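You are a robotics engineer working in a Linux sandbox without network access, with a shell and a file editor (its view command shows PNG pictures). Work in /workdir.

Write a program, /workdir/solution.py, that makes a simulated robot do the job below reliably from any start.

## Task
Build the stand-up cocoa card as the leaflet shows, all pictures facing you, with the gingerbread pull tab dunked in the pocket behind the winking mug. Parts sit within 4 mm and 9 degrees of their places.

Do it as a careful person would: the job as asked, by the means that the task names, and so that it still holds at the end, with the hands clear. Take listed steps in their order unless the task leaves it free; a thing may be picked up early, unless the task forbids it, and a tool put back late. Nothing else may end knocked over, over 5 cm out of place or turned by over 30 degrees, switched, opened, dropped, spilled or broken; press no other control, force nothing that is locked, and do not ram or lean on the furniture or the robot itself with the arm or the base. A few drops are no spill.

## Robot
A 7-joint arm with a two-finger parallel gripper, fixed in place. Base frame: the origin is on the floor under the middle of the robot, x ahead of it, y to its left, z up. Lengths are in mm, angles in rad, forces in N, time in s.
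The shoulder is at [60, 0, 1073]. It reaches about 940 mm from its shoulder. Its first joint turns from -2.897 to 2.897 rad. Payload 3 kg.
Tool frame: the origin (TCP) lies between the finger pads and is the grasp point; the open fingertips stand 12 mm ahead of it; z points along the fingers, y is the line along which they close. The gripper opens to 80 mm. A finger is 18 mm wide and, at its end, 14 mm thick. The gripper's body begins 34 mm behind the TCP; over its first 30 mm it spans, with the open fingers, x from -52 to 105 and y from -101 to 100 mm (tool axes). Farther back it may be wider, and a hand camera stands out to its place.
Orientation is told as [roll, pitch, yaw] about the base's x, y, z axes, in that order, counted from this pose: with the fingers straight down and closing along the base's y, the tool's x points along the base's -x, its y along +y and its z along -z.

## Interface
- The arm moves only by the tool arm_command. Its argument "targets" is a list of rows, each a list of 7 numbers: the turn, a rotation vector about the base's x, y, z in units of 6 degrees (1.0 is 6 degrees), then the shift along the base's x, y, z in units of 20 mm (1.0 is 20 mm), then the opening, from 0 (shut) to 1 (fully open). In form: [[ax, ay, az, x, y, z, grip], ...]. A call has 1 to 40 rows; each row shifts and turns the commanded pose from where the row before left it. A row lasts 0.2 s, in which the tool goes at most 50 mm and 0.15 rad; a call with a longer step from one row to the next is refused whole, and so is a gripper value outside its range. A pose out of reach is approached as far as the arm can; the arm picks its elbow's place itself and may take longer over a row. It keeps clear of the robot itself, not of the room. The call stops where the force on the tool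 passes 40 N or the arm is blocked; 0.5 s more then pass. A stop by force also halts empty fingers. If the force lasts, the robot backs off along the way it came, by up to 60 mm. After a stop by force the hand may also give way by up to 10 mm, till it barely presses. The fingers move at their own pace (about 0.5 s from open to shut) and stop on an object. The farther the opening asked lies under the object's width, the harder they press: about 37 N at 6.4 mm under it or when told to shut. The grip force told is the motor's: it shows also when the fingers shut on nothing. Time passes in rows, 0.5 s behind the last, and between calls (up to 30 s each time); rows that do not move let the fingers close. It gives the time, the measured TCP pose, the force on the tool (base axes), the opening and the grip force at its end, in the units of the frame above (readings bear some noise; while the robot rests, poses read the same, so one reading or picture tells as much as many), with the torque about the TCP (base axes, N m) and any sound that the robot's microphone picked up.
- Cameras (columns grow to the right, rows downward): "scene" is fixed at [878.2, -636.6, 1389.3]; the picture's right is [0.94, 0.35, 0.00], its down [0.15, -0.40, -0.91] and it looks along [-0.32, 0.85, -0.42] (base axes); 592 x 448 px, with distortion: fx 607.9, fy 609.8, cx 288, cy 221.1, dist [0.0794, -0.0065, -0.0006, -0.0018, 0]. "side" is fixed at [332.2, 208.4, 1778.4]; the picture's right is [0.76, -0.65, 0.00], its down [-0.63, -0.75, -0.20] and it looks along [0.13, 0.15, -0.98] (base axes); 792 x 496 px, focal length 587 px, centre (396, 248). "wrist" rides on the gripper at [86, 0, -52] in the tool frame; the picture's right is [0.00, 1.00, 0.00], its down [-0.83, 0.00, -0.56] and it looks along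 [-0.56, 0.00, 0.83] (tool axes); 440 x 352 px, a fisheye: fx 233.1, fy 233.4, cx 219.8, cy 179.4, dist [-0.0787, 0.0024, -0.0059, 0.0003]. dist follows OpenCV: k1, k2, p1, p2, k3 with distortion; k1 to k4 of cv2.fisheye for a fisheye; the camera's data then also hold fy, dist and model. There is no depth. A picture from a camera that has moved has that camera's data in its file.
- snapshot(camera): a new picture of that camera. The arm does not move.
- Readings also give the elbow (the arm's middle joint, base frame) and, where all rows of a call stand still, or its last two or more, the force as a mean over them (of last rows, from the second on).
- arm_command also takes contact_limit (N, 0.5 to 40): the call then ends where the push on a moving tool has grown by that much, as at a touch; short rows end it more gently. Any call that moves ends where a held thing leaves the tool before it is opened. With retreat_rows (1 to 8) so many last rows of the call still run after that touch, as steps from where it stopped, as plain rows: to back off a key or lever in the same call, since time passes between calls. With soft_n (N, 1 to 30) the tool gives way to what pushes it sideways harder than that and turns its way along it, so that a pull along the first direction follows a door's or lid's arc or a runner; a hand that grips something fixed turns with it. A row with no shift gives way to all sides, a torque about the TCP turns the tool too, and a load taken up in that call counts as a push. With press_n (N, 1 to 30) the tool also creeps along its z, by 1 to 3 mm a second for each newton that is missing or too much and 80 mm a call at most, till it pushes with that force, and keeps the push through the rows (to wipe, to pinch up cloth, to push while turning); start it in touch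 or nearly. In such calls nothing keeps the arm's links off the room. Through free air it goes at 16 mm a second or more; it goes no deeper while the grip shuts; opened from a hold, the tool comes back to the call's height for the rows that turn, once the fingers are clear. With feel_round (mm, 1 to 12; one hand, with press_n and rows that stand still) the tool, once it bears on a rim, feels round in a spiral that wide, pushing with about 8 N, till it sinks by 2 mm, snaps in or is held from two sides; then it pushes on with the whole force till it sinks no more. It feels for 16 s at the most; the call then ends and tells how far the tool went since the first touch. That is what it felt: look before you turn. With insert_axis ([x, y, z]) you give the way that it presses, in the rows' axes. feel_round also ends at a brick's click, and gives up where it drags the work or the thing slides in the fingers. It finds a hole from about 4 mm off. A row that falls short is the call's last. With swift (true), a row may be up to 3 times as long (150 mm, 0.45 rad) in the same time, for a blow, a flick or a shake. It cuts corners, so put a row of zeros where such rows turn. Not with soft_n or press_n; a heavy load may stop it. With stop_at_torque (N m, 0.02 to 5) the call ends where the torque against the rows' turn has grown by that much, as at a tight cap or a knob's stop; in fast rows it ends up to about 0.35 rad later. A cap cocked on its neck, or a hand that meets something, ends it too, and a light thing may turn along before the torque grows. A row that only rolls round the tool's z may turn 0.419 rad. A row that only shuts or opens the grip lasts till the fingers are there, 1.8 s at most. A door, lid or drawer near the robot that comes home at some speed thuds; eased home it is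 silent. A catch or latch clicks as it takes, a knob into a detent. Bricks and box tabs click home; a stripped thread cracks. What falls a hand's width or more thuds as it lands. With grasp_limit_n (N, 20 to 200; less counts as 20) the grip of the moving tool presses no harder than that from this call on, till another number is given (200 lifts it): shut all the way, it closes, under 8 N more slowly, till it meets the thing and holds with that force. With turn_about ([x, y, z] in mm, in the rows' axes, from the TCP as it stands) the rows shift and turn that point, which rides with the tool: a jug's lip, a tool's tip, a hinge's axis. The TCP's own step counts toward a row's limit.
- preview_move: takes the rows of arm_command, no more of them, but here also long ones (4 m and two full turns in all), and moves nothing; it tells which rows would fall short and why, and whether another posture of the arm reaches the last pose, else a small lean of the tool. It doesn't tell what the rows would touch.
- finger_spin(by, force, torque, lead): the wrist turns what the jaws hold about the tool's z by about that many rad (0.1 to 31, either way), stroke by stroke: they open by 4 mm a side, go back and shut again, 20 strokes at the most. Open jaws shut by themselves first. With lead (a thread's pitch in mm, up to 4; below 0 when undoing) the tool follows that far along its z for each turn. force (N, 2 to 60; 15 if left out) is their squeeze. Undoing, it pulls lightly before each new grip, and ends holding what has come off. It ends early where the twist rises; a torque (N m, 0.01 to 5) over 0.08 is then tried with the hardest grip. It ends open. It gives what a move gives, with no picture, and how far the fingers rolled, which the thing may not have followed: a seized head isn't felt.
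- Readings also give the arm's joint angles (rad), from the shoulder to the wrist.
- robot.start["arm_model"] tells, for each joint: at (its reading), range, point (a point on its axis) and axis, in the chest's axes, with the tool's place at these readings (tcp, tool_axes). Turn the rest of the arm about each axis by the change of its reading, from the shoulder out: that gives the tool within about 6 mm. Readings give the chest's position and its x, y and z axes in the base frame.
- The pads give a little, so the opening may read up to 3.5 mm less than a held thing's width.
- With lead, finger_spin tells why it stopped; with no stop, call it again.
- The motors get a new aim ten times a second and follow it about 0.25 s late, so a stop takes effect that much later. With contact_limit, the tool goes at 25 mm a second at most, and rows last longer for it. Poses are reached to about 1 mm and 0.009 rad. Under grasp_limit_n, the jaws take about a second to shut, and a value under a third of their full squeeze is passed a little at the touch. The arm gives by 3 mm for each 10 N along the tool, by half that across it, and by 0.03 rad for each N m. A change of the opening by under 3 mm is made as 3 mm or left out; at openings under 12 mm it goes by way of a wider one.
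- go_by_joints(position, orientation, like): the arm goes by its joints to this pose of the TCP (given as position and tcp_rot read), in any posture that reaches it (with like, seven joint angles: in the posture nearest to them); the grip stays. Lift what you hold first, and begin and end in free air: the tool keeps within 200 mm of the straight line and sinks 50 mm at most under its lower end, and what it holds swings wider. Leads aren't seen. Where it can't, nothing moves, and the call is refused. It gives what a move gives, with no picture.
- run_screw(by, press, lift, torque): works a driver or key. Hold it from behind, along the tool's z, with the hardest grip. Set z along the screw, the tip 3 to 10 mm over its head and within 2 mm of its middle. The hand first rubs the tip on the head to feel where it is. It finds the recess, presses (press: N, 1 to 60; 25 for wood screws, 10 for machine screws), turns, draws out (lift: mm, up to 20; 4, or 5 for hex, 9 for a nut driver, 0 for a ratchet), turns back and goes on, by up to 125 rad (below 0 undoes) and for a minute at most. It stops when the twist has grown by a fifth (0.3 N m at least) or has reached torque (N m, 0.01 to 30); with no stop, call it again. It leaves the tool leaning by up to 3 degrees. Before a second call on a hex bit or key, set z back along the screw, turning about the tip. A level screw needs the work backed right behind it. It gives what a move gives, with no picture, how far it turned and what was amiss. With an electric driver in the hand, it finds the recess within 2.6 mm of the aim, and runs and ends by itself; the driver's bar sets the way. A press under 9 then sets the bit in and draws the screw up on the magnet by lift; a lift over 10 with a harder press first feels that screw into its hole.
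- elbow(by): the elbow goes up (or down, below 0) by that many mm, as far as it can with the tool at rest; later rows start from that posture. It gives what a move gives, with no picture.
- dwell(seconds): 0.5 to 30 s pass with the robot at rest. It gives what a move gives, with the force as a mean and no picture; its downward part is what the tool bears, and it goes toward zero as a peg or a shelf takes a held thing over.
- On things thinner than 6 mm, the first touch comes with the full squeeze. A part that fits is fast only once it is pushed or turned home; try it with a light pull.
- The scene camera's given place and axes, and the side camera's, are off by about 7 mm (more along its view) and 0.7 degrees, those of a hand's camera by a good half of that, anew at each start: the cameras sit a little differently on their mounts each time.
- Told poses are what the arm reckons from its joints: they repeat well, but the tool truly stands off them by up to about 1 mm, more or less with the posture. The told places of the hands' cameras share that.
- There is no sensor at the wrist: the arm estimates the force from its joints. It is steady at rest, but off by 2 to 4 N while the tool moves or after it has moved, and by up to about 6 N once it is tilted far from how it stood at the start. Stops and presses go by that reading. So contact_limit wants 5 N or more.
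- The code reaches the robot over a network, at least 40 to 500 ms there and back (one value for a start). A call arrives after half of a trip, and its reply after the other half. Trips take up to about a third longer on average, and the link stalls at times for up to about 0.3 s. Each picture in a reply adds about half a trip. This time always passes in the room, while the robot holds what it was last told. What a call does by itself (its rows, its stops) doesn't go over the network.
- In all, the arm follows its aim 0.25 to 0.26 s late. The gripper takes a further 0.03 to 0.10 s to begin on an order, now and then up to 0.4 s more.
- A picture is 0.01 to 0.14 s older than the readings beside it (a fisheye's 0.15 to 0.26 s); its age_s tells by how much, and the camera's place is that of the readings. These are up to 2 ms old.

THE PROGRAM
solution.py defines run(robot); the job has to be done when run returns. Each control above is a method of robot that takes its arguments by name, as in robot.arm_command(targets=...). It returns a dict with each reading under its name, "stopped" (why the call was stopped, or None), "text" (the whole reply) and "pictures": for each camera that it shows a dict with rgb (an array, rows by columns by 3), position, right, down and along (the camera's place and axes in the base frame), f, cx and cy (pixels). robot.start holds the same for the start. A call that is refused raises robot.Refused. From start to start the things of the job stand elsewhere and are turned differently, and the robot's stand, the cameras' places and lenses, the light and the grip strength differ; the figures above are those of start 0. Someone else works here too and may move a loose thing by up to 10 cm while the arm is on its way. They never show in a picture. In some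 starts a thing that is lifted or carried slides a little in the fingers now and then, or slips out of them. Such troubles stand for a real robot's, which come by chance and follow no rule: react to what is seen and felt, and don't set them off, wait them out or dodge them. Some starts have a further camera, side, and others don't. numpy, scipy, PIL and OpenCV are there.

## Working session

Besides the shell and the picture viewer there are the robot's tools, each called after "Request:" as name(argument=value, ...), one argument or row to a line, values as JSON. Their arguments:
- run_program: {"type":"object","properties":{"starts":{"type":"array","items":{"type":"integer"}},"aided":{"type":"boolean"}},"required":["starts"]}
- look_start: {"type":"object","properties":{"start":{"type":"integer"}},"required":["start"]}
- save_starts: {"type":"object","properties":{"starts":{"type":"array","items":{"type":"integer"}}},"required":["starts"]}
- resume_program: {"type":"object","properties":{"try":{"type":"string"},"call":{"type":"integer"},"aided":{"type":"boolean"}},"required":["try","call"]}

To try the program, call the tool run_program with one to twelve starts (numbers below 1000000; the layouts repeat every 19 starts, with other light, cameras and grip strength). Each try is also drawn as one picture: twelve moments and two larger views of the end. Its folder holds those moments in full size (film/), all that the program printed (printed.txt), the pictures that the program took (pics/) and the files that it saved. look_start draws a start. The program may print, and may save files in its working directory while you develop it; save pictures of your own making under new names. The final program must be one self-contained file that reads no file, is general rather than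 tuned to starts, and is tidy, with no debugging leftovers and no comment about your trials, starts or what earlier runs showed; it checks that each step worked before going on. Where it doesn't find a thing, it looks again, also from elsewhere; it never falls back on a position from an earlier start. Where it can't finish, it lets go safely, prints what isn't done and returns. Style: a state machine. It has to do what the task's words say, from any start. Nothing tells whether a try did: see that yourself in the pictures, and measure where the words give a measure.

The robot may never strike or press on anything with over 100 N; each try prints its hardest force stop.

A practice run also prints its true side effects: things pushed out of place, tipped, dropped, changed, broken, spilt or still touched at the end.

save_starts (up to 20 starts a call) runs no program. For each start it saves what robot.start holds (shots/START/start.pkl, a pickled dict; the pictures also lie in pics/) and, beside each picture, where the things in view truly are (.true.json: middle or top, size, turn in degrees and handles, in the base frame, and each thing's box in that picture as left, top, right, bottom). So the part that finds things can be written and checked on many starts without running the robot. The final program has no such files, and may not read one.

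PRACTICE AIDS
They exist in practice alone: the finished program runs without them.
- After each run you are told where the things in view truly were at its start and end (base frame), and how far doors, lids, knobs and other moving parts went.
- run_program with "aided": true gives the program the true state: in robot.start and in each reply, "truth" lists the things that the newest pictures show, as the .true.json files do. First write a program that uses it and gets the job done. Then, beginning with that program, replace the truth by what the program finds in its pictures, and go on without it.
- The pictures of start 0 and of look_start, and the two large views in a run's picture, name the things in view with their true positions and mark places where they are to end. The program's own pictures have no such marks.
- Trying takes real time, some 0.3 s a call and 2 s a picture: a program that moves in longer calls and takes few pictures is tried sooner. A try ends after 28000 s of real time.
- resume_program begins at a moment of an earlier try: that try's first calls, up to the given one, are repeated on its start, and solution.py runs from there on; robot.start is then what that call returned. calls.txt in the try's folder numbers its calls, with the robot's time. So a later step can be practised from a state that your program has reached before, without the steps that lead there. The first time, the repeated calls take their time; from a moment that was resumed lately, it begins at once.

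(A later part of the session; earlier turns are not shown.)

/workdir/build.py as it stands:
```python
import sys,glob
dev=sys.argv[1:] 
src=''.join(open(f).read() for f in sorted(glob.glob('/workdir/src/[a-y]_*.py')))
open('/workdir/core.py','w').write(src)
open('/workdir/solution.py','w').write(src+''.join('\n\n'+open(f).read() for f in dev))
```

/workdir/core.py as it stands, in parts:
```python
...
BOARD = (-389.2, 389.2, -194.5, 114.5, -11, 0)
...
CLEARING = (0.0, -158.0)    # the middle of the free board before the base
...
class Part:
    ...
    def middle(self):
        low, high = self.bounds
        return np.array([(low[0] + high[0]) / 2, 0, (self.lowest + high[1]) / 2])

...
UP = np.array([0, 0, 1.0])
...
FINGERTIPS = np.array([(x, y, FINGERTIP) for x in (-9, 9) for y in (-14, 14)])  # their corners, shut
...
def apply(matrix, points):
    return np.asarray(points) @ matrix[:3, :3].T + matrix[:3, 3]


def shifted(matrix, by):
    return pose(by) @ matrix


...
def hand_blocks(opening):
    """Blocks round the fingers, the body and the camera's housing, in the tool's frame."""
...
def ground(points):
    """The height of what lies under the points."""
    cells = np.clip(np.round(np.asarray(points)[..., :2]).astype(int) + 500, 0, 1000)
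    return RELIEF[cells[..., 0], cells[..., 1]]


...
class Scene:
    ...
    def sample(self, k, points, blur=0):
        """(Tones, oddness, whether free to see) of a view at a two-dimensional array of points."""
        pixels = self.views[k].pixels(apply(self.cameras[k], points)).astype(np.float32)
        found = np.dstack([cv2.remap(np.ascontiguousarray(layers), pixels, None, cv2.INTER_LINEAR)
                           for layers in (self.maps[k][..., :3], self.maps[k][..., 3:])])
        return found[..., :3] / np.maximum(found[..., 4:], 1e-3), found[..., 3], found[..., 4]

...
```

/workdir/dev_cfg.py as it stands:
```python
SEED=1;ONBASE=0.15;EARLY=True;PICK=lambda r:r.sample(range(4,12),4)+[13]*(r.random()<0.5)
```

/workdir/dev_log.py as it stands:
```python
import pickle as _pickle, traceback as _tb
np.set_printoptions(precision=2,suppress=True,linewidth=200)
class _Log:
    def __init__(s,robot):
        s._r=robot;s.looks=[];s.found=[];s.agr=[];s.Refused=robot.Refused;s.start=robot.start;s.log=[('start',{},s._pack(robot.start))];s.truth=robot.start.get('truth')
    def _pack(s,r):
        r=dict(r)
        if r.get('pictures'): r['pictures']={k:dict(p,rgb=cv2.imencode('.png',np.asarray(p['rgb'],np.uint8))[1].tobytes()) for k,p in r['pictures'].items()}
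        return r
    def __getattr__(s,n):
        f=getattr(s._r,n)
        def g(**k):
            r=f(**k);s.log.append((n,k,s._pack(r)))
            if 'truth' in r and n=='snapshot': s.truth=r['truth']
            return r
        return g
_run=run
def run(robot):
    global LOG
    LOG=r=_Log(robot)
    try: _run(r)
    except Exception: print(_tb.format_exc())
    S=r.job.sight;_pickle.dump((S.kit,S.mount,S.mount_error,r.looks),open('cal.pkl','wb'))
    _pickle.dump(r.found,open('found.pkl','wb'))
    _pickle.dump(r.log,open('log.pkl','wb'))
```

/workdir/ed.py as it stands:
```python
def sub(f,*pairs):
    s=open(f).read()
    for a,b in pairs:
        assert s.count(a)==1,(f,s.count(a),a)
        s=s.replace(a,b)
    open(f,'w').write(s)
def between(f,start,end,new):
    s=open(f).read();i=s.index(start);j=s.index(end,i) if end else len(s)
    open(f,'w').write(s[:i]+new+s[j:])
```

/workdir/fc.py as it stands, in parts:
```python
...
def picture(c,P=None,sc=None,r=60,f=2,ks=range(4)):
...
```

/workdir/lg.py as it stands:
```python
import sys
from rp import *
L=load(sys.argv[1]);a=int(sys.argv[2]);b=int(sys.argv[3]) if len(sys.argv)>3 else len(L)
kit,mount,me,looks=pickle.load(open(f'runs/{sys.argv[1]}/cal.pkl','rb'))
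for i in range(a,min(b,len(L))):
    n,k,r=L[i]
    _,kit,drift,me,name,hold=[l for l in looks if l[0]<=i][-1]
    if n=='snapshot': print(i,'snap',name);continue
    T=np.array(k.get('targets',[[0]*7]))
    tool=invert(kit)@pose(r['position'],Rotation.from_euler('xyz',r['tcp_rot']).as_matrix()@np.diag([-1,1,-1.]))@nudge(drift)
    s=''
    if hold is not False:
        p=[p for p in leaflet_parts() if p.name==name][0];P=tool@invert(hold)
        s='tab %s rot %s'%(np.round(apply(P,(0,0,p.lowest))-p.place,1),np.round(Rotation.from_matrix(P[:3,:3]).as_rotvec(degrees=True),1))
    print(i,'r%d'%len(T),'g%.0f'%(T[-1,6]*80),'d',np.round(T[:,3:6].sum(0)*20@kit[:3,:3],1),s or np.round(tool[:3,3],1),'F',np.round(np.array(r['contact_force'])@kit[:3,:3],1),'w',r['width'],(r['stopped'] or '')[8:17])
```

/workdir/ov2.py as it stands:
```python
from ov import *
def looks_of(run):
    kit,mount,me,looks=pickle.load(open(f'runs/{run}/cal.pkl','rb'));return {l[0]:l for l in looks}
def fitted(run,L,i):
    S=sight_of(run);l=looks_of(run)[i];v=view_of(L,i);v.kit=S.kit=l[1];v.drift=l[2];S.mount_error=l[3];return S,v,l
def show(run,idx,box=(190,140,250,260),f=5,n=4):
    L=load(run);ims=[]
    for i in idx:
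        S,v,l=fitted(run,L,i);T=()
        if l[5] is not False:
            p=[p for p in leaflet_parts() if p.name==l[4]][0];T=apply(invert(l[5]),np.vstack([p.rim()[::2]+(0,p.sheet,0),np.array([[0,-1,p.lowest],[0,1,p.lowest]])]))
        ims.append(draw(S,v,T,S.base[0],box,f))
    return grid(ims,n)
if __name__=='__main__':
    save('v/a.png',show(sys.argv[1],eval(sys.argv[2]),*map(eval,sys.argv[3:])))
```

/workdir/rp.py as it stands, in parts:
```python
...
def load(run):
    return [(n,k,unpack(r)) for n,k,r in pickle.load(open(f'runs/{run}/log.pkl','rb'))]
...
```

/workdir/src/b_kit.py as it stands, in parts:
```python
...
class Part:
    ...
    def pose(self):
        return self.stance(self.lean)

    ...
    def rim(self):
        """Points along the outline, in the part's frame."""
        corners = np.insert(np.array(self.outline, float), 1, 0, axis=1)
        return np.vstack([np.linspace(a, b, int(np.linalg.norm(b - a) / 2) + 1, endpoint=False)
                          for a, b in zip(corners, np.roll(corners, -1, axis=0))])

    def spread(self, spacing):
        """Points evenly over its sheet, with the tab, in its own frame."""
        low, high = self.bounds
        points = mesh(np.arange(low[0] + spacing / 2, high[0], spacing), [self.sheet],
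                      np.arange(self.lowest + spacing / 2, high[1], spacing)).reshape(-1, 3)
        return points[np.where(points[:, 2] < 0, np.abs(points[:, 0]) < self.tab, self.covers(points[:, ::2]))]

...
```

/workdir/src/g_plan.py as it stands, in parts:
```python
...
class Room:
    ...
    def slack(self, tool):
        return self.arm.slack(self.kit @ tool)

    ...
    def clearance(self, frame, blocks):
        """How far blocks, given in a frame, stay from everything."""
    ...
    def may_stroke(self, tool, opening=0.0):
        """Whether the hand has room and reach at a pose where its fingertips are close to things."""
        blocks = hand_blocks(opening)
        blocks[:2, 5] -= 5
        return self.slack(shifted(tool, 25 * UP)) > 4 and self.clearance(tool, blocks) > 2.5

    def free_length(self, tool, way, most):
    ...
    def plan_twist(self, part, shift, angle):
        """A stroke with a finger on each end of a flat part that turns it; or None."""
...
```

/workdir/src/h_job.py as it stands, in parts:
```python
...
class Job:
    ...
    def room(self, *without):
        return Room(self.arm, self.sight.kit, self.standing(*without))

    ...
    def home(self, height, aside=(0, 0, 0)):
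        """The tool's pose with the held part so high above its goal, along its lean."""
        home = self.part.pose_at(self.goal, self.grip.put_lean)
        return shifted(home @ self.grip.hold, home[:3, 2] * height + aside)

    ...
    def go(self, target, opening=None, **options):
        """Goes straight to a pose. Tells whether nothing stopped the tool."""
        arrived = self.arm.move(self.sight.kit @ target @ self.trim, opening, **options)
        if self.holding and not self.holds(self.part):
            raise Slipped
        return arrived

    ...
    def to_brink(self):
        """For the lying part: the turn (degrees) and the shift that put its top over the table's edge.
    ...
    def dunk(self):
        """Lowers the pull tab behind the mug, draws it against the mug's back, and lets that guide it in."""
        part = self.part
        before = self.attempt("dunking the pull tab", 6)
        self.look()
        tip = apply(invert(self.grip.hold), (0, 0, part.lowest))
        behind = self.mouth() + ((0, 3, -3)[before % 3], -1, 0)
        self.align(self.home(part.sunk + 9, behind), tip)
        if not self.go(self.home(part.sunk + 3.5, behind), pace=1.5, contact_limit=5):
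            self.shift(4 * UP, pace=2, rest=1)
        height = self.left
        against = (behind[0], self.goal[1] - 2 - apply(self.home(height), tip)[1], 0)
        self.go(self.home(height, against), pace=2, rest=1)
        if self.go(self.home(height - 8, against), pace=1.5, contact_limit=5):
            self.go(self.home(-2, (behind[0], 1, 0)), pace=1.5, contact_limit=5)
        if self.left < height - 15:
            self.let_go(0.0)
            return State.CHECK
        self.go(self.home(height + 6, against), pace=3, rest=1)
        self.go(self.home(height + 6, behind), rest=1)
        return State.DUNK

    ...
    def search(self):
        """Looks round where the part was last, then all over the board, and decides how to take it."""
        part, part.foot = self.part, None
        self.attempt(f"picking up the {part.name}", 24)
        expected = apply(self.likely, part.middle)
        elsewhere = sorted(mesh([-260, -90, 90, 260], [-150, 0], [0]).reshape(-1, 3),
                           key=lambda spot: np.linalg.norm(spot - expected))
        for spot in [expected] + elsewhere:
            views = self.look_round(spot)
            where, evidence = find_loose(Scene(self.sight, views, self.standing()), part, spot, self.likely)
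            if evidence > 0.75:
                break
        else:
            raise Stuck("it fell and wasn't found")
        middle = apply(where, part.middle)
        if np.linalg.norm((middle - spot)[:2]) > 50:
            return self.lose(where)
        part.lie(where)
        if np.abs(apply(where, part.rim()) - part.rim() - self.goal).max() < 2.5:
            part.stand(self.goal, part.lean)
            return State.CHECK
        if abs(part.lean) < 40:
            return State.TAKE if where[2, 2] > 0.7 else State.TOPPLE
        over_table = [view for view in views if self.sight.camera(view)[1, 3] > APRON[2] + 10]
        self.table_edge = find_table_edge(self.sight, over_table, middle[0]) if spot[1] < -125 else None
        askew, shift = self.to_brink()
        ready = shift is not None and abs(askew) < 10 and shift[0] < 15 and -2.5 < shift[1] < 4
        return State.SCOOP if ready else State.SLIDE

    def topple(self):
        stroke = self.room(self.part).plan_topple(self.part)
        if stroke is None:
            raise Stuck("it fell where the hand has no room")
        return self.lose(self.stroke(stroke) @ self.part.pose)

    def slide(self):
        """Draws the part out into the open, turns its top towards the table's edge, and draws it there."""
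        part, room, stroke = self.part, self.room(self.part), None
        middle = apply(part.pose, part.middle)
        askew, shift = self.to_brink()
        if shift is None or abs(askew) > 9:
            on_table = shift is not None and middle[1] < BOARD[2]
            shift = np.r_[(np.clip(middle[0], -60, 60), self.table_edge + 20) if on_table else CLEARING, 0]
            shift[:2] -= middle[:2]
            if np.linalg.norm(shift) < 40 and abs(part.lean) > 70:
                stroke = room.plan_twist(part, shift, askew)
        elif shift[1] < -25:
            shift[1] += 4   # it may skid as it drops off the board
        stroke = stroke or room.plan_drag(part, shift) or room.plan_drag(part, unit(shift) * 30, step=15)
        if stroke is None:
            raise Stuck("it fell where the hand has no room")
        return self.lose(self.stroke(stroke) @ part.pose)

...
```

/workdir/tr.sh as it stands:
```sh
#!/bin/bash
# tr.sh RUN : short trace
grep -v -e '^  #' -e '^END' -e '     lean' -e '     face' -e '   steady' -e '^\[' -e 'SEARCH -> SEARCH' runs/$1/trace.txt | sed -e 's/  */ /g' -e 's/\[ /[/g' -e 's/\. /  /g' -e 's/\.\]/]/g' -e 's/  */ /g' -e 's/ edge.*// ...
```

Request:
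run_program(
  starts=[4,11,5,20,21,25],
  aided=true,
)

```text
start 4: the program ran to its end; ended at 702 s after 451 calls; force stops 0; side effects: none; picture: runs/034_start4/film.png
truly, at the start (base frame, mm): gingerbread man cutout middle [764.0, 28.0, 764.0], turned -45.0 degrees; tree biscuit cutout middle [736.0, 148.0, 767.0], turned -45.0 degrees; gingerbread girl cutout middle [689.0, 103.0, 766.0], turned -45.0 degrees; candy cane cutout middle [843.0, 41.0, 773.0], turned -45.0 degrees; snowflake cup cutout middle [417.0, 375.0, 770.0], turned -45.0 degrees; marshmallow cup cutout middle [325.0, 467.0, 770.0], turned -45.0 degrees; candy cane cutout middle [724.0, 68.0, 773.0], turned -45.0 degrees; cream topped mug cutout middle [482.0, 423.0, 777.0], turned -45.0 degrees; dotted mug cutout middle [376.0, 530.0, 773.0], turned -45.0 degrees; winking mug cutout middle [433.0, 478.0, 773.0], turned -45.0 degrees; speech bubble cutout middle [810.0, 74.0, 784.0], turned -45.0 degrees; gingerbread pull tab middle [771.0, 110.0, 784.0], turned -45.0 degrees; snowflake backdrop middle [503.0, 546.0, 795.0], turned -45.0 degrees; folded greeting banner middle [845.0, 166.0, 773.0], turned -45.0 degrees; green project board middle [636.0, 311.0, 755.0], turned -45.0 degrees; stepped card base middle [665.0, 339.0, 762.0], turned -45.0 degrees
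truly, at the end (base frame, mm): gingerbread man cutout middle [585.0, 363.0, 765.0], turned -45.0 degrees; tree biscuit cutout middle [634.0, 314.0, 768.0], turned -45.0 degrees; gingerbread girl cutout middle [685.0, 264.0, 767.0], turned -45.0 degrees; candy cane cutout middle [585.0, 402.0, 788.0], turned -45.0 degrees; snowflake cup cutout middle [622.0, 366.0, 785.0], turned -45.0 degrees; marshmallow cup cutout middle [670.0, 318.0, 785.0], turned -45.0 degrees; candy cane cutout middle [724.0, 263.0, 788.0], turned -45.0 degrees; cream topped mug cutout middle [618.0, 411.0, 806.0], turned -45.0 degrees; dotted mug cutout middle [664.0, 362.0, 802.0], turned -45.0 degrees; winking mug cutout middle [714.0, 317.0, 802.0], turned -45.0 degrees; speech bubble cutout middle [745.0, 285.0, 813.0], turned -45.0 degrees; gingerbread pull tab middle [719.0, 317.0, 829.0], turned -45.0 degrees; snowflake backdrop middle [693.0, 370.0, 824.0], turned -45.0 degrees; folded greeting banner middle [658.0, 406.0, 867.0], turned -45.0 degrees; green project board middle [636.0, 311.0, 755.0], turned -45.0 degrees; stepped card base middle [663.0, 339.0, 762.0], turned -45.0 degrees

start 11: the program ran to its end; ended at 1059 s after 627 calls; force stops 0; side effects: none; picture: runs/034_start11/film.png
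truly, at the start (base frame, mm): gingerbread man cutout middle [658.0, -7.0, 764.0], turned -45.0 degrees; tree biscuit cutout middle [630.0, 112.0, 767.0], turned -45.0 degrees; gingerbread girl cutout middle [583.0, 67.0, 766.0], turned -45.0 degrees; candy cane cutout middle [737.0, 5.0, 773.0], turned -45.0 degrees; snowflake cup cutout middle [311.0, 340.0, 770.0], turned -45.0 degrees; marshmallow cup cutout middle [219.0, 432.0, 770.0], turned -45.0 degrees; candy cane cutout middle [618.0, 32.0, 773.0], turned -45.0 degrees; cream topped mug cutout middle [376.0, 388.0, 777.0], turned -45.0 degrees; dotted mug cutout middle [270.0, 494.0, 773.0], turned -45.0 degrees; winking mug cutout middle [327.0, 443.0, 773.0], turned -45.0 degrees; speech bubble cutout middle [704.0, 39.0, 784.0], turned -45.0 degrees; gingerbread pull tab middle [665.0, 75.0, 784.0], turned -45.0 degrees; snowflake backdrop middle [397.0, 511.0, 795.0], turned -45.0 degrees; folded greeting banner middle [739.0, 131.0, 773.0], turned -45.0 degrees; stepped card base middle [559.0, 304.0, 762.0], turned -45.0 degrees; green project board middle [530.0, 276.0, 755.0], turned -45.0 degrees
truly, at the end (base frame, mm): gingerbread man cutout middle [482.0, 329.0, 765.0], turned -45.0 degrees; tree biscuit cutout middle [532.0, 279.0, 768.0], turned -45.0 degrees; gingerbread girl cutout middle [582.0, 229.0, 767.0], turned -45.0 degrees; candy cane cutout middle [482.0, 367.0, 788.0], turned -45.0 degrees; snowflake cup cutout middle [519.0, 331.0, 785.0], turned -45.0 degrees; marshmallow cup cutout middle [566.0, 283.0, 785.0], turned -45.0 degrees; candy cane cutout middle [623.0, 229.0, 788.0], turned -45.0 degrees; cream topped mug cutout middle [512.0, 375.0, 806.0], turned -45.0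 degrees; dotted mug cutout middle [561.0, 326.0, 802.0], turned -45.0 degrees; winking mug cutout middle [402.0, 141.0, 734.0], turned 137.0 degrees; speech bubble cutout middle [641.0, 247.0, 813.0], turned -45.0 degrees; gingerbread pull tab middle [664.0, 74.0, 784.0], turned -45.0 degrees; snowflake backdrop middle [591.0, 334.0, 824.0], turned -45.0 degrees; folded greeting banner middle [555.0, 371.0, 867.0], turned -45.0 degrees; green project board middle [531.0, 276.0, 755.0], turned -45.0 degrees; stepped card base middle [560.0, 304.0, 762.0], turned -45.0 degrees
Not done: the winking mug (it fell and wasn't found).
Not done: the pull tab (the winking mug is missing).

start 5: the program ran to its end; ended at 1138 s after 566 calls; force stops 1, the hardest at 40 N; side effects: none; picture: runs/034_start5/film.png
truly, at the start (base frame, mm): gingerbread man cutout middle [622.0, 170.0, 764.0], turned -45.0 degrees; tree biscuit cutout middle [595.0, 289.0, 767.0], turned -45.0 degrees; gingerbread girl cutout middle [548.0, 244.0, 766.0], turned -45.0 degrees; candy cane cutout middle [702.0, 182.0, 773.0], turned -45.0 degrees; snowflake cup cutout middle [275.0, 517.0, 770.0], turned -45.0 degrees; marshmallow cup cutout middle [183.0, 609.0, 770.0], turned -45.0 degrees; candy cane cutout middle [583.0, 209.0, 773.0], turned -45.0 degrees; cream topped mug cutout middle [340.0, 565.0, 777.0], turned -45.0 degrees; dotted mug cutout middle [234.0, 671.0, 773.0], turned -45.0 degrees; winking mug cutout middle [292.0, 619.0, 773.0], turned -45.0 degrees; speech bubble cutout middle [668.0, 216.0, 784.0], turned -45.0 degrees; gingerbread pull tab middle [629.0, 252.0, 784.0], turned -45.0 degrees; snowflake backdrop middle [362.0, 687.0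, 795.0], turned -45.0 degrees; folded greeting banner middle [704.0, 308.0, 773.0], turned -45.0 degrees
truly, at the end (base frame, mm): gingerbread man cutout middle [446.0, 505.0, 765.0], turned -45.0 degrees; tree biscuit cutout middle [494.0, 456.0, 768.0], turned -46.0 degrees; gingerbread girl cutout middle [544.0, 406.0, 767.0], turned -46.0 degrees; candy cane cutout middle [446.0, 545.0, 788.0], turned -45.0 degrees; snowflake cup cutout middle [482.0, 508.0, 785.0], turned -45.0 degrees; marshmallow cup cutout middle [529.0, 460.0, 785.0], turned -45.0 degrees; candy cane cutout middle [583.0, 404.0, 788.0], turned -45.0 degrees; cream topped mug cutout middle [476.0, 552.0, 806.0], turned -46.0 degrees; dotted mug cutout middle [524.0, 503.0, 802.0], turned -46.0 degrees; winking mug cutout middle [574.0, 458.0, 802.0], turned -45.0 degrees; speech bubble cutout middle [605.0, 426.0, 813.0], turned -45.0 degrees; gingerbread pull tab middle [578.0, 458.0, 829.0], turned -45.0 degrees; snowflake backdrop middle [554.0, 510.0, 824.0], turned -45.0 degrees; folded greeting banner middle [518.0, 548.0, 867.0], turned -46.0 degrees; green project board middle [495.0, 453.0, 755.0], turned -45.0 degrees; stepped card base middle [523.0, 481.0, 762.0], turned -45.0 degrees

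start 20: the program ran to its end; ended at 722 s after 467 calls; force stops 0; side effects: none; picture: runs/034_start20/film.png
truly, at the start (base frame, mm): gingerbread man cutout middle [764.0, 99.0, 764.0], turned -45.0 degrees; tree biscuit cutout middle [736.0, 218.0, 767.0], turned -45.0 degrees; gingerbread girl cutout middle [689.0, 173.0, 766.0], turned -45.0 degrees; candy cane cutout middle [843.0, 111.0, 773.0], turned -45.0 degrees; snowflake cup cutout middle [417.0, 446.0, 770.0], turned -45.0 degrees; marshmallow cup cutout middle [325.0, 538.0, 770.0], turned -45.0 degrees; candy cane cutout middle [724.0, 138.0, 773.0], turned -45.0 degrees; cream topped mug cutout middle [482.0, 494.0, 777.0], turned -45.0 degrees; dotted mug cutout middle [376.0, 600.0, 773.0], turned -45.0 degrees; winking mug cutout middle [433.0, 549.0, 773.0], turned -45.0 degrees; speech bubble cutout middle [810.0, 145.0, 784.0], turned -45.0 degrees; gingerbread pull tab middle [771.0, 181.0, 784.0], turned -45.0 degrees; snowflake backdrop middle [503.0, 617.0, 795.0], turned -45.0 degrees; folded greeting banner middle [845.0, 237.0, 773.0], turned -45.0 degrees; green project board middle [636.0, 382.0, 755.0], turned -45.0 degrees; stepped card base middle [665.0, 410.0, 762.0], turned -45.0 degrees
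truly, at the end (base frame, mm): gingerbread man cutout middle [585.0, 434.0, 765.0], turned -45.0 degrees; tree biscuit cutout middle [635.0, 384.0, 768.0], turned -45.0 degrees; gingerbread girl cutout middle [685.0, 334.0, 767.0], turned -45.0 degrees; candy cane cutout middle [724.0, 333.0, 788.0], turned -45.0 degrees; snowflake cup cutout middle [621.0, 436.0, 785.0], turned -45.0 degrees; marshmallow cup cutout middle [670.0, 388.0, 785.0], turned -45.0 degrees; candy cane cutout middle [585.0, 473.0, 788.0], turned -45.0 degrees; cream topped mug cutout middle [616.0, 480.0, 806.0], turned -45.0 degrees; dotted mug cutout middle [664.0, 432.0, 802.0], turned -45.0 degrees; winking mug cutout middle [715.0, 387.0, 802.0], turned -45.0 degrees; speech bubble cutout middle [743.0, 353.0, 813.0], turned -45.0 degrees; gingerbread pull tab middle [720.0, 387.0, 829.0], turned -45.0 degrees; snowflake backdrop middle [694.0, 440.0, 824.0], turned -45.0 degrees; folded greeting banner middle [657.0, 477.0, 867.0], turned -45.0 degrees; green project board middle [636.0, 382.0, 755.0], turned -45.0 degrees; stepped card base middle [664.0, 410.0, 762.0], turned -45.0 degrees

start 21: the program ran to its end; ended at 677 s after 474 calls; force stops 0; side effects: none; picture: runs/034_start21/film.png
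truly, at the start (base frame, mm): gingerbread man cutout middle [728.0, 134.0, 764.0], turned -45.0 degrees; tree biscuit cutout middle [701.0, 254.0, 767.0], turned -45.0 degrees; gingerbread girl cutout middle [654.0, 209.0, 766.0], turned -45.0 degrees; candy cane cutout middle [808.0, 147.0, 773.0], turned -45.0 degrees; snowflake cup cutout middle [382.0, 481.0, 770.0], turned -45.0 degrees; marshmallow cup cutout middle [289.0, 573.0, 770.0], turned -45.0 degrees; candy cane cutout middle [689.0, 174.0, 773.0], turned -45.0 degrees; cream topped mug cutout middle [447.0, 529.0, 777.0], turned -45.0 degrees; dotted mug cutout middle [340.0, 636.0, 773.0], turned -45.0 degrees; winking mug cutout middle [398.0, 584.0, 773.0], turned -45.0 degrees; speech bubble cutout middle [774.0, 180.0, 784.0], turned -45.0 degrees; gingerbread pull tab middle [735.0, 216.0, 784.0], turned -45.0 degrees; snowflake backdrop middle [468.0, 652.0, 795.0], turned -45.0 degrees; folded greeting banner middle [810.0, 272.0, 773.0], turned -45.0 degrees
truly, at the end (base frame, mm): gingerbread man cutout middle [553.0, 470.0, 765.0], turned -45.0 degrees; tree biscuit cutout middle [602.0, 421.0, 768.0], turned -45.0 degrees; gingerbread girl cutout middle [652.0, 371.0, 767.0], turned -45.0 degrees; candy cane cutout middle [692.0, 370.0, 788.0], turned -45.0 degrees; snowflake cup cutout middle [588.0, 473.0, 785.0], turned -45.0 degrees; marshmallow cup cutout middle [637.0, 424.0, 785.0], turned -45.0 degrees; candy cane cutout middle [553.0, 508.0, 788.0], turned -45.0 degrees; cream topped mug cutout middle [583.0, 517.0, 806.0], turned -45.0 degrees; dotted mug cutout middle [630.0, 469.0, 802.0], turned -45.0 degrees; winking mug cutout middle [682.0, 423.0, 802.0], turned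 -45.0 degrees; speech bubble cutout middle [711.0, 389.0, 813.0], turned -45.0 degrees; gingerbread pull tab middle [686.0, 423.0, 829.0], turned -45.0 degrees; snowflake backdrop middle [661.0, 476.0, 824.0], turned -45.0 degrees; folded greeting banner middle [625.0, 513.0, 867.0], turned -45.0 degrees; green project board middle [601.0, 417.0, 755.0], turned -45.0 degrees; stepped card base middle [630.0, 446.0, 762.0], turned -45.0 degrees

start 25: the program ran to its end; ended at 773 s after 470 calls; force stops 0; side effects: none; picture: runs/034_start25/film.png
truly, at the start (base frame, mm): gingerbread man cutout middle [658.0, 134.0, 764.0], turned -45.0 degrees; tree biscuit cutout middle [630.0, 254.0, 767.0], turned -45.0 degrees; gingerbread girl cutout middle [583.0, 209.0, 766.0], turned -45.0 degrees; candy cane cutout middle [737.0, 147.0, 773.0], turned -45.0 degrees; snowflake cup cutout middle [311.0, 481.0, 770.0], turned -45.0 degrees; marshmallow cup cutout middle [219.0, 573.0, 770.0], turned -45.0 degrees; candy cane cutout middle [618.0, 174.0, 773.0], turned -45.0 degrees; cream topped mug cutout middle [376.0, 529.0, 777.0], turned -45.0 degrees; dotted mug cutout middle [270.0, 636.0, 773.0], turned -45.0 degrees; winking mug cutout middle [327.0, 584.0, 773.0], turned -45.0 degrees; speech bubble cutout middle [704.0, 180.0, 784.0], turned -45.0 degrees; gingerbread pull tab middle [665.0, 216.0, 784.0], turned -45.0 degrees; snowflake backdrop middle [397.0, 652.0, 795.0], turned -45.0 degrees; folded greeting banner middle [739.0, 272.0, 773.0], turned -45.0 degrees
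truly, at the end (base frame, mm): gingerbread man cutout middle [480.0, 469.0, 765.0], turned -44.0 degrees; tree biscuit cutout middle [529.0, 420.0, 768.0], turned -45.0 degrees; gingerbread girl cutout middle [579.0, 370.0, 767.0], turned -45.0 degrees; candy cane cutout middle [621.0, 371.0, 788.0], turned -45.0 degrees; snowflake cup cutout middle [515.0, 473.0, 785.0], turned -45.0 degrees; marshmallow cup cutout middle [564.0, 424.0, 785.0], turned -45.0 degrees; candy cane cutout middle [480.0, 508.0, 788.0], turned -45.0 degrees; cream topped mug cutout middle [510.0, 516.0, 806.0], turned -45.0 degrees; dotted mug cutout middle [558.0, 468.0, 802.0], turned -45.0 degrees; winking mug cutout middle [609.0, 423.0, 802.0], turned -45.0 degrees; speech bubble cutout middle [638.0, 388.0, 813.0], turned -45.0 degrees; gingerbread pull tab middle [613.0, 423.0, 829.0], turned -45.0 degrees; snowflake backdrop middle [587.0, 476.0, 824.0], turned -45.0 degrees; folded greeting banner middle [551.0, 513.0, 867.0], turned -45.0 degrees; green project board middle [530.0, 417.0, 755.0], turned -45.0 degrees; stepped card base middle [558.0, 446.0, 762.0], turned -45.0 degrees
```

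```bash
cd /workdir && for s in 4 5 20 21 25; do echo "== $s"; ./tr.sh 034_start$s | grep -A2 "TOOK pull" | grep -v TOOK; ./tr.sh 034_start$s | grep '^!' ; grep "END gingerbread pull" runs/034_start$s/trace.txt; done; echo; ./tr.sh 034_start11 | sed -n '/TOOK winking/,/GIVE_UP/p' | head -40
```

```text
== 4
 push left 35.0 at [0.1 5.1]
 push left 26.9 at [0.1 -1.5]
! #329 pull tab DUNK -> DUNK [54 25 166]
! #336 pull tab DUNK -> DUNK [57 25 164]
END gingerbread pull [55.2 24.  88. ] 0.0 6 [ 48. 128.]
== 5
 push left 35.4 at [0.5 5.1]
 push left 27.2 at [0.2 -1.9]
! #56 gingerbread man CARRY -> SEARCH [136 -179 76]
! stopped #69  passed its limit at 40 N 
! #154 gingerbread man SEARCH -> SCOOP [146 -212 100]
END gingerbread pull [55.2 22.6 88. ] 0.0 4 [ 48. 128.]
== 20
 push left 35.4 at [0.3 4.9]
 push left 27.3 at [0.4 -2.3]
END gingerbread pull [55.9 23.3 88. ] 0.0 5 [ 48. 128.]
== 21
 push left 36.0 at [0.3 5.1]
 push left 28.5 at [0.8 -1.6]
END gingerbread pull [55.9 23.3 88. ] 0.0 3 [ 48. 128.]
== 25
 push left 35.8 at [0.4 2.9]
 push left 27.8 at [0.3 -1.2]
END gingerbread pull [55.2 22.6 88. ] 0.0 3 [ 48. 128.]

TOOK winking mug [-1.3 3.1 34.7] tilt 0 0.0 0.0 w 8.1 21.9
! #286 winking mug CARRY -> SEARCH [-21 -113 85]
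FOUND #295 2.12 [-82 -82 8] up [0.01 1 0.03] [-1.3 -1.8 -3.7] yaw 0 tilt 89
FOUND #304 2.32 [-82 -82 8] up [-0 1 -0.01] [0.1 -3.2 -4 ] yaw 0 tilt 89
STROKE press at [-92 -65 21] by [82 -76 0] twist 0 yaw -90 lean 15
FOUND #319 1.98 [-3 -158 8] up [0 1 0.02] [-1.4 -1.2 -4.5] yaw 0 tilt 90
STROKE press at [-3 -158 20] by [3 0 0] twist -215 yaw -0 lean 0
FOUND #337 2.05 [-0 -159 7] up [-0.56 -0.83 0.02] [1.3 -2.7 -3.9] yaw 146 tilt 90
STROKE press at [-0 -159 20] by [0 1 0] twist 41 yaw -214 lean 0
FOUND #355 2.18 [1 -157 8] up [0.08 -1 0.02] [0.9 -1.1 -4.6] yaw -176 tilt 90
STROKE press at [-9 -131 21] by [-0 -66 -1] twist 0 yaw -90 lean 15
FOUND #373 2.07 [5 -214 -1] up [0.05 -0.99 -0.11] [0.3 1.2 -3.2] yaw -176 tilt 98
STROKE press at [-5 -200 21] by [-0 -14 -2] twist 0 yaw -90 lean -15
FOUND #390 1.39 [5 -222 -2] up [0.06 -0.99 -0.09] [-0.5 1 -3.9] yaw -176 tilt 97
STROKE press at [10 -200 21] by [-0 -7 0] twist 0 yaw -90 lean -15
FOUND #405 0.55 [6 -225 -4] up [0.08 -1 0.06] [-0.3 1 -4 ] yaw -175 tilt 90
FOUND #413 0.87 [6 -225 -3] up [0.08 -1 -0 ] [0.5 -0.3 -4.9] yaw -175 tilt 90
FOUND #421 1.27 [6 -225 -3] up [0.08 -1 0.02] [-0.3 1.6 -4.3] yaw -175 tilt 90
STROKE press at [-4 -199 10] by [-0 -3 0] twist 0 yaw -90 lean 15
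FOUND #436 0.49 [4 -227 -3] up [0.04 -0.99 0.1 ] [-0.3 0.9 -4.5] yaw -178 tilt 90
FOUND #444 0.62 [4 -227 -4] up [0.03 -1 0.03] [1.2 -0.1 -3.9] yaw -178 tilt 90
FOUND #452 0.42 [4 -228 -3] up [0.06 -1 -0.04] [-0.9 2 -4.9] yaw -178 tilt 90
FOUND #461 -1.10 [-0 -37 33] up [-0.01 -0.09 1 ] [4.7 -189.9 -40.2] yaw -178 tilt 90
FOUND #469 -0.50 [-79 57 27] up [-0.03 -0.32 0.95] [81.5 -283.2 -34.9] yaw -178 tilt 90
FOUND #478 -0.50 [253 -10 49] up [0.11 -0.94 0.33] [-247.7 -218 -56.8] yaw -178 tilt 90
FOUND #486 -1.58 [-126 -38 30] up [-0.14 -0.59 0.79] [129.8 -188.4 -37.9] yaw -178 tilt 90
FOUND #495 -0.71 [286 10 28] up [-0.05 -0.25 0.97] [-280.8 -236.9 -35.8] yaw -178 tilt 90
FOUND #504 -0.41 [-344 72 11] up [0.01 -0.98 0.17] [346.8 -298.6 -18.9] yaw -178 tilt 90
! #504 winking mug SEARCH -> GIVE_UP [-281 0 133]
```

```bash
cd /workdir && python3 lg.py 034_start4 322 346; grep -h "lean winking\|^  #32[0-9] \|^  #33[0-9] " runs/034_start4/trace.txt | cut -c1-120; python3 build.py; python3 fc.py 034_start11 >/dev/null; python3 - <<'EOF'
from fc import *
C=pickle.load(open('fcases/034_start11.pkl','rb'))
ims=[picture(c,ks=(0,1,3)) for c in C if c['i'] in (405,421,436)]
cv2.imwrite('v/a.png',np.vstack(ims)[...,::-1])
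EOF
```

```text
322 snap pull tab
323 r2 g0 d [-1.3  0.9 -0.1] tab [-0.1  5.2 31.3] rot [ 0.   0.  -0.1] F [-0.4 -0.9  2.6] w 1.5 
324 r4 g0 d [ 0.   0.  -5.5] tab [ 0.1  5.1 25.5] rot [ 0.   0.  -0.1] F [1.5 0.6 1.8] w 1.5 
325 r5 g0 d [ 0.  -7.2 -0.5] tab [-0.2 -1.5 25.4] rot [ 0.   0.  -0.1] F [-0.2  1.8  0. ] w 1.5 
326 r6 g0 d [ 0.  0. -8.] tab [ 0.1 -1.5 17.4] rot [ 0.   0.  -0.1] F [-2.  -0.3  0.7] w 1.5 
327 r20 g0 d [  0.   3. -29.] tab [ 0.1 -1.5 11.8] rot [ 0.   0.  -0.1] F [1.3 1.1 2.4] w 1.5 in row 5:
328 r8 g0 d [-0.4 -0.1 19.6] tab [-0.5 -0.9 32.6] rot [0.  0.  0.4] F [1.  0.3 0.4] w 1.5 
329 r2 g0 d [-0.   7.2  0. ] tab [ 0.1  5.6 32.3] rot [0.  0.  0.4] F [-0.4 -1.9 -2.5] w 1.5 
330 snap pull tab
331 r2 g0 d [ 2.7 -0.8 -0.9] tab [ 2.7  5.6 31.1] rot [ 0.   0.  -0.1] F [ 0.5  0.8 -0.8] w 1.5 
332 r4 g0 d [ 0.   0.  -5.5] tab [ 2.7  5.6 25.8] rot [ 0.   0.  -0.1] F [-0.4  0.1  2.2] w 1.5 
333 r5 g0 d [-0.  -7.2 -0.2] tab [ 2.5 -2.  25.5] rot [ 0.   0.  -0.1] F [0.1 0.1 1. ] w 1.5 
334 r6 g0 d [ 0.  0. -8.] tab [ 2.7 -1.6 22.9] rot [ 0.   0.  -0.1] F [-1.4  1.1  1.7] w 1.5 in row 5:
335 r4 g0 d [-0.  -0.4  8. ] tab [ 2.5 -1.9 31.2] rot [-0.1  0.1 -0.6] F [-0.5  0.2  0. ] w 1.5 
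336 r2 g0 d [0.  7.2 0. ] tab [ 2.7  5.1 30.6] rot [-0.1  0.  -0.6] F [-0.4  1.4  0.9] w 1.5 
337 snap pull tab
338 r2 g0 d [-5.6  0.   1. ] tab [-2.9  5.1 32.3] rot [-0.   0.1  0.2] F [-0.1  2.5  0.7] w 1.5 
339 r4 g0 d [ 0.   0.  -5.5] tab [-2.5  4.7 26. ] rot [-0.1  0.1  0.2] F [ 0.2 -0.2  1.4] w 1.5 
340 r5 g0 d [ 0.  -7.2  0. ] tab [-3.1 -2.3 26.3] rot [-0.   0.1  0.2] F [-1.1  0.7  0.4] w 1.5 
341 r6 g0 d [ 0.  0. -8.] tab [-3.  -2.4 18.3] rot [-0.1  0.1  0.2] F [1.8 0.5 1.1] w 1.5 
342 r20 g0 d [ -0.    3.  -29.5] tab [-1.9  0.1 -9.1] rot [-0.  -0.2  0.2] F [-1.6  0.4  1.2] w 1.5 in row 20
343 r4 g11 d [0. 0. 0.] tab [-3.2  0.9 -9.2] rot [0.2 0.2 0.2] F [-0.2 -0.6  2. ] w 11.6 
344 r4 g11 d [-0.   0.  29.5] tab [-3.4  0.3 20.4] rot [0.2 0.2 0.1] F [-0.4 -1.2 -0.8] w 11.6 
345 r4 g24 d [0. 0. 0.] tab [-3.4  0.3 20.4] rot [0.2 0.2 0.1] F [-0.4 -1.2 -0.7] w 23.6 
     lean winking mug -3.6
     lean winking mug -3.4
  #322 t485 [0.76 0.86] [ 55.6  23.8 165.1] HELD true-est [0.4 0.3 0.8] yaw 0 tilt 0
  #330 t496 [0.75 0.87] [ 54.5  25.5 165.9] HELD true-est [0.3 0.3 0. ] yaw 0 tilt 0
  #337 t504 [0.75 0.93] [ 56.9  24.7 164. ] HELD true-est [ 0.7 -0.2  0.9] yaw -1 tilt 0
```

View /workdir/v/a.png

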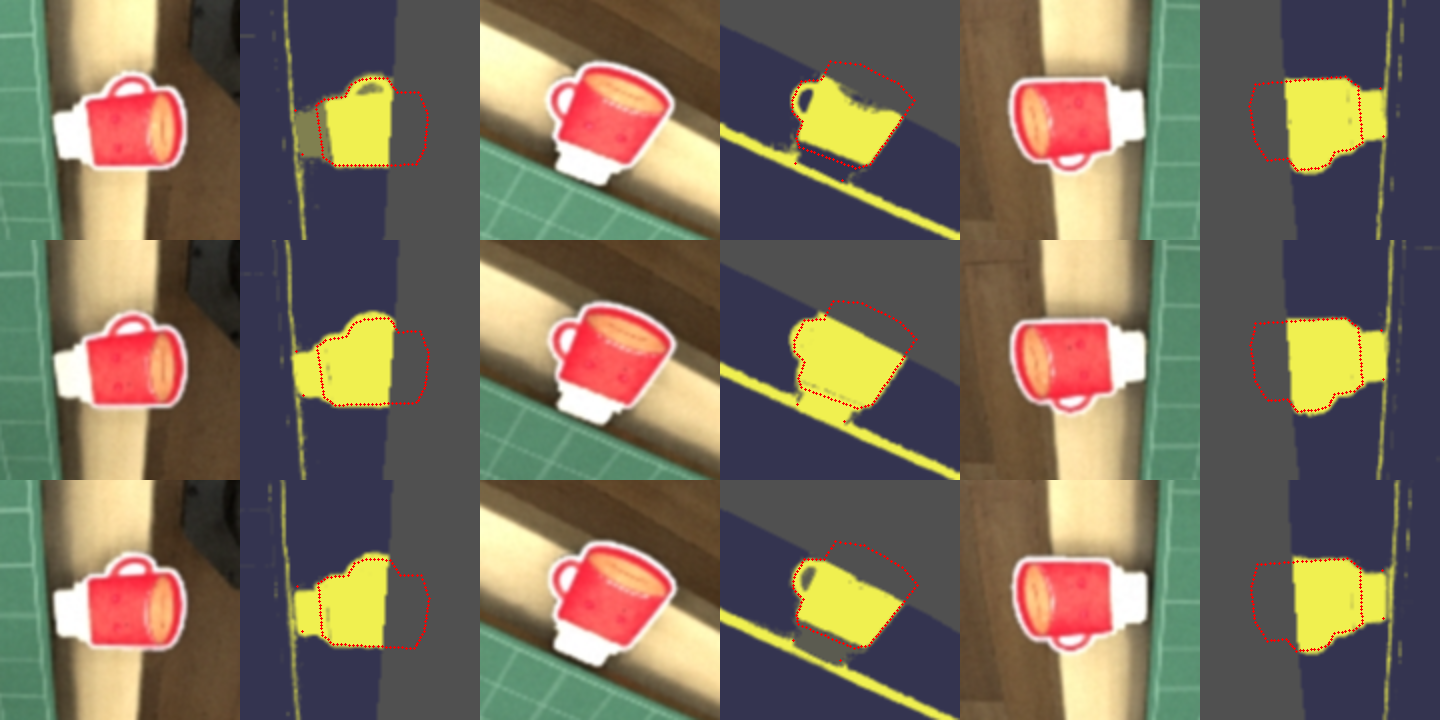

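```bash
cd /workdir && python3 - <<'EOF'
from ed import *
sub('src/h_job.py',('''            if evidence > 0.75:
                break
''','''            if evidence > (0.2 if part.apart(where, self.likely) < 12 else 0.75):
                break
'''),
("np.abs(apply(where, part.rim()) - part.rim() - self.goal).max() < 2.5","part.apart(where, pose(self.goal)) < 3"),
("((0, 3, -3)[before % 3], -1, 0)","((0, 2, -2)[before % 3], -1, 0)"),
('''            self.go(self.home(-2, (behind[0], 1, 0)), pace=1.5, contact_limit=5)
        if self.left < height - 15:''','''            self.go(self.home(-2, (behind[0], 1, 0)), pace=1.5, contact_limit=8)
        if self.left < height - 13:'''))
sub('src/b_kit.py',('''    def spread(self, spacing):''','''    def apart(self, one, other):
        """How far, at the most, a point of the part moves from one pose to the other."""
        return np.linalg.norm(apply(one, self.rim()) - apply(other, self.rim()), axis=1).max()

    def spread(self, spacing):'''))
EOF
./tr.sh 034_start5 | sed -n '/CARRY -> SEARCH/,/SCOOPED/p' | head -30; grep "^STROKE" runs/034_start11/trace.txt | sed 's/.*edge//' | paste -s
```

```text
! #56 gingerbread man CARRY -> SEARCH [136 -179 76]
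FOUND #65 2.66 [167 -199 -1] up [-0.01 -0.9 -0.44] [-1.8 -0.1 -0 ] yaw -1 tilt 117
! stopped #69  passed its limit at 40 N 
STROKE press at [168 -188 15] by [0 -23 -3] twist 0 yaw -90 lean 15
FOUND #79 2.32 [168 -204 -2] up [-0.02 -0.94 -0.34] [1.9 -1.3 -0.5] yaw -1 tilt 112
STROKE press at [179 -193 17] by [0 -18 0] twist 0 yaw -90 lean 0
FOUND #94 1.93 [168 -216 -10] up [-0.02 -1 0.05] [-1.2 -0.1 -0.2] yaw 0 tilt 90
STROKE press at [168 -206 5] by [0 -16 0] twist 0 yaw -90 lean 24
FOUND #109 2.21 [168 -219 -9] up [-0.01 -1 0.03] [2 -0.6 -0.4] yaw 0 tilt 90
STROKE press at [168 -207 4] by [0 -13 0] twist 0 yaw -90 lean 15
FOUND #124 2.16 [168 -219 -10] up [-0.01 -1 0.04] [2.1 -0.6 -0 ] yaw 0 tilt 90
STROKE press at [168 -207 4] by [0 -13 0] twist 0 yaw -90 lean 15
FOUND #139 1.64 [168 -229 -9] up [0 -1 0.02] [2.5 -1.3 -0.3] yaw 0 tilt 90
STROKE press at [168 -217 4] by [0 -3 0] twist 0 yaw -90 lean 15
FOUND #154 1.49 [167 -232 -9] up [-0 -1 0.03] [-1.7 0.1 -0.3] yaw 0 tilt 90
! #154 gingerbread man SEARCH -> SCOOP [146 -212 100]
SCOOPED [0 0 28.9] [0 0 -1] w 1.5
 None	 -238.3	 -238.4	 -238.2	 -238.6	 -238.7	 -238.8
```

```bash
cd /workdir && python3 lg.py 034_start5 66 72; echo; python3 lg.py 034_start5 96 102; echo; python3 lg.py 034_start5 111 117; echo; python3 lg.py 034_start5 126 132
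```

```text
66 r15 g0 d [ 52.2 -12.8   0. ] [ 168.  -188.1  100.4] F [ 0.8  0.8 -0.5] w 0.0 
67 r3 g0 d [  0.    0.  -64.8] [ 168.1 -187.9   35.7] F [ 1.7 -1.   0.1] w 0.0 
68 r14 g0 d [  0.   0. -28.] [ 168.2 -187.4   17.3] F [ 0.1 -1.1  2.1] w 0.0 in row 12
69 r2 g0 d [-0.4 -0.7 -2.7] [ 168.2 -187.7   17.6] F [ 0.6 -0.1  2.1] w 0.0 in row 2:
70 r4 g0 d [-0.  0. 20.] [ 168.1 -188.3   37.2] F [-0.6  0.1 -0.8] w 0.0 
71 r4 g0 d [ 0.   0.  75.6] [ 168.  -188.1  113.1] F [ 0.8 -0.3  1.2] w 0.0 

96 r4 g0 d [  0.   0. -75.] [ 167.6 -206.8   24.9] F [ 0.7 -2.3  1.2] w 0.0 
97 r14 g0 d [  0.   0. -28.] [ 167.2 -206.8    9. ] F [ 0.1 -0.5  1.2] w 0.0 in row 10
98 r2 g0 d [ 0.9  0.4 -2.7] [ 167.5 -206.6    9. ] F [-2.4 -3.7  8.1] w 0.0 
99 r7 g0 d [ -0.  -16.2   0. ] [ 168.1 -222.     6.7] F [ 0.5 -1.1  0.4] w 0.0 
100 r4 g0 d [-0. -0. 20.] [ 168.1 -222.3   26.3] F [-1.  -1.1 -0.9] w 0.0 
101 r4 g0 d [-0.  -0.  73.9] [ 167.8 -221.6  100.6] F [-0.3 -0.1 -0.3] w 0.0 

111 r4 g0 d [  0.    0.  -75.8] [ 168.2 -207.9   25.2] F [0.4 0.4 0.1] w 0.0 
112 r14 g0 d [  0.   0. -28.] [ 167.7 -207.5   11.3] F [ 0.4 -0.1  0.2] w 0.0 in row 9:
113 r2 g0 d [ 0.6 -0.1 -2.7] [ 167.8 -207.5   11.1] F [-2.6 -2.6  5.4] w 0.0 
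114 r6 g0 d [ -0.  -13.2   0. ] [ 168.8 -221.2    8.1] F [ 0.5 -0.6  1.6] w 0.0 
115 r4 g0 d [-0. -0. 20.] [ 168.8 -221.5   28.7] F [ 0.5 -1.3  0.8] w 0.0 
116 r4 g0 d [-0.  -0.  72.5] [ 168.4 -221.9  101.2] F [1.3 0.  2.3] w 0.0 

126 r4 g0 d [  0.    0.  -75.8] [ 168.7 -208.6   24.7] F [ 1.5 -0.5  0.1] w 0.0 
127 r14 g0 d [  0.   0. -28.] [ 168.6 -208.9    6.7] F [-0.1 -1.3  2.1] w 0.0 in row 11
128 r2 g0 d [-0.4  1.4 -2.7] [ 168.4 -207.7    6.6] F [ 0.1 -2.8  8.8] w 0.0 
129 r6 g0 d [ -0. -13.   0.] [ 168.8 -218.7    6.8] F [0.4 2.7 6.3] w 0.0 
130 r4 g0 d [ 0.  0. 20.] [ 168.5 -220.2   24. ] F [ 1.  -0.4 -0.6] w 0.0 
131 r4 g0 d [ 0.   0.  76.8] [ 168.4 -220.2  100.5] F [ 1.  -0.6  0.3] w 0.0 
```

```bash
cd /workdir && python3 - <<'EOF'
from ed import *
sub('src/g_plan.py',('''        blocks = hand_blocks(opening)
        blocks[:2, 5] -= 5
        return self.slack(shifted(tool, 25 * UP)) > 4 and self.clearance(tool, blocks) > 2.5
''','''        tips = apply(tool, FINGERTIPS + np.sign(FINGERTIPS) * (2.5, 2.5 + opening / 2, 0))
        blocks = hand_blocks(opening)
        blocks[:2, 5] -= 5
        return ((tips[:, 2] > ground(tips) - 0.5).all() and self.slack(shifted(tool, 25 * UP)) > 4
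                and self.clearance(tool, blocks) > 2.5)
'''))
between('src/h_job.py',"        askew, shift = self.to_brink()\n        if shift is None or abs(askew) > 9:","        stroke = stroke or",
'''        askew, shift = self.to_brink()
        on_table = shift is not None and middle[1] < BOARD[2]
        aslant = part.height < 25 and not on_table    # square on, it would roll over the board's edge
        askew -= aslant * np.copysign(20, askew)
        if shift is None or abs(askew) > 9:
            shift = np.r_[(np.clip(middle[0], -60, 60), self.table_edge + 20) if on_table else CLEARING, 0]
            shift[:2] -= middle[:2]
            if np.linalg.norm(shift) < 40 and abs(part.lean) > 70:
                stroke = room.plan_twist(part, shift, askew)
        elif aslant:
            shift[1] = self.table_edge + 20 - middle[1]
        elif shift[1] < -25:
            shift[1] += 4   # it may skid as it drops off the board
''')
open('dev_cfg.py','w').write("SEED=2;ONBASE=0.1;EARLY=False;PICK=lambda r:r.sample(range(0,12),2)+[13]\n")
EOF
python3 build.py dev_trace.py dev_log.py dev_cfg.py dev_drop.py && python3 -c "import solution"
```

```text
(no output)
```

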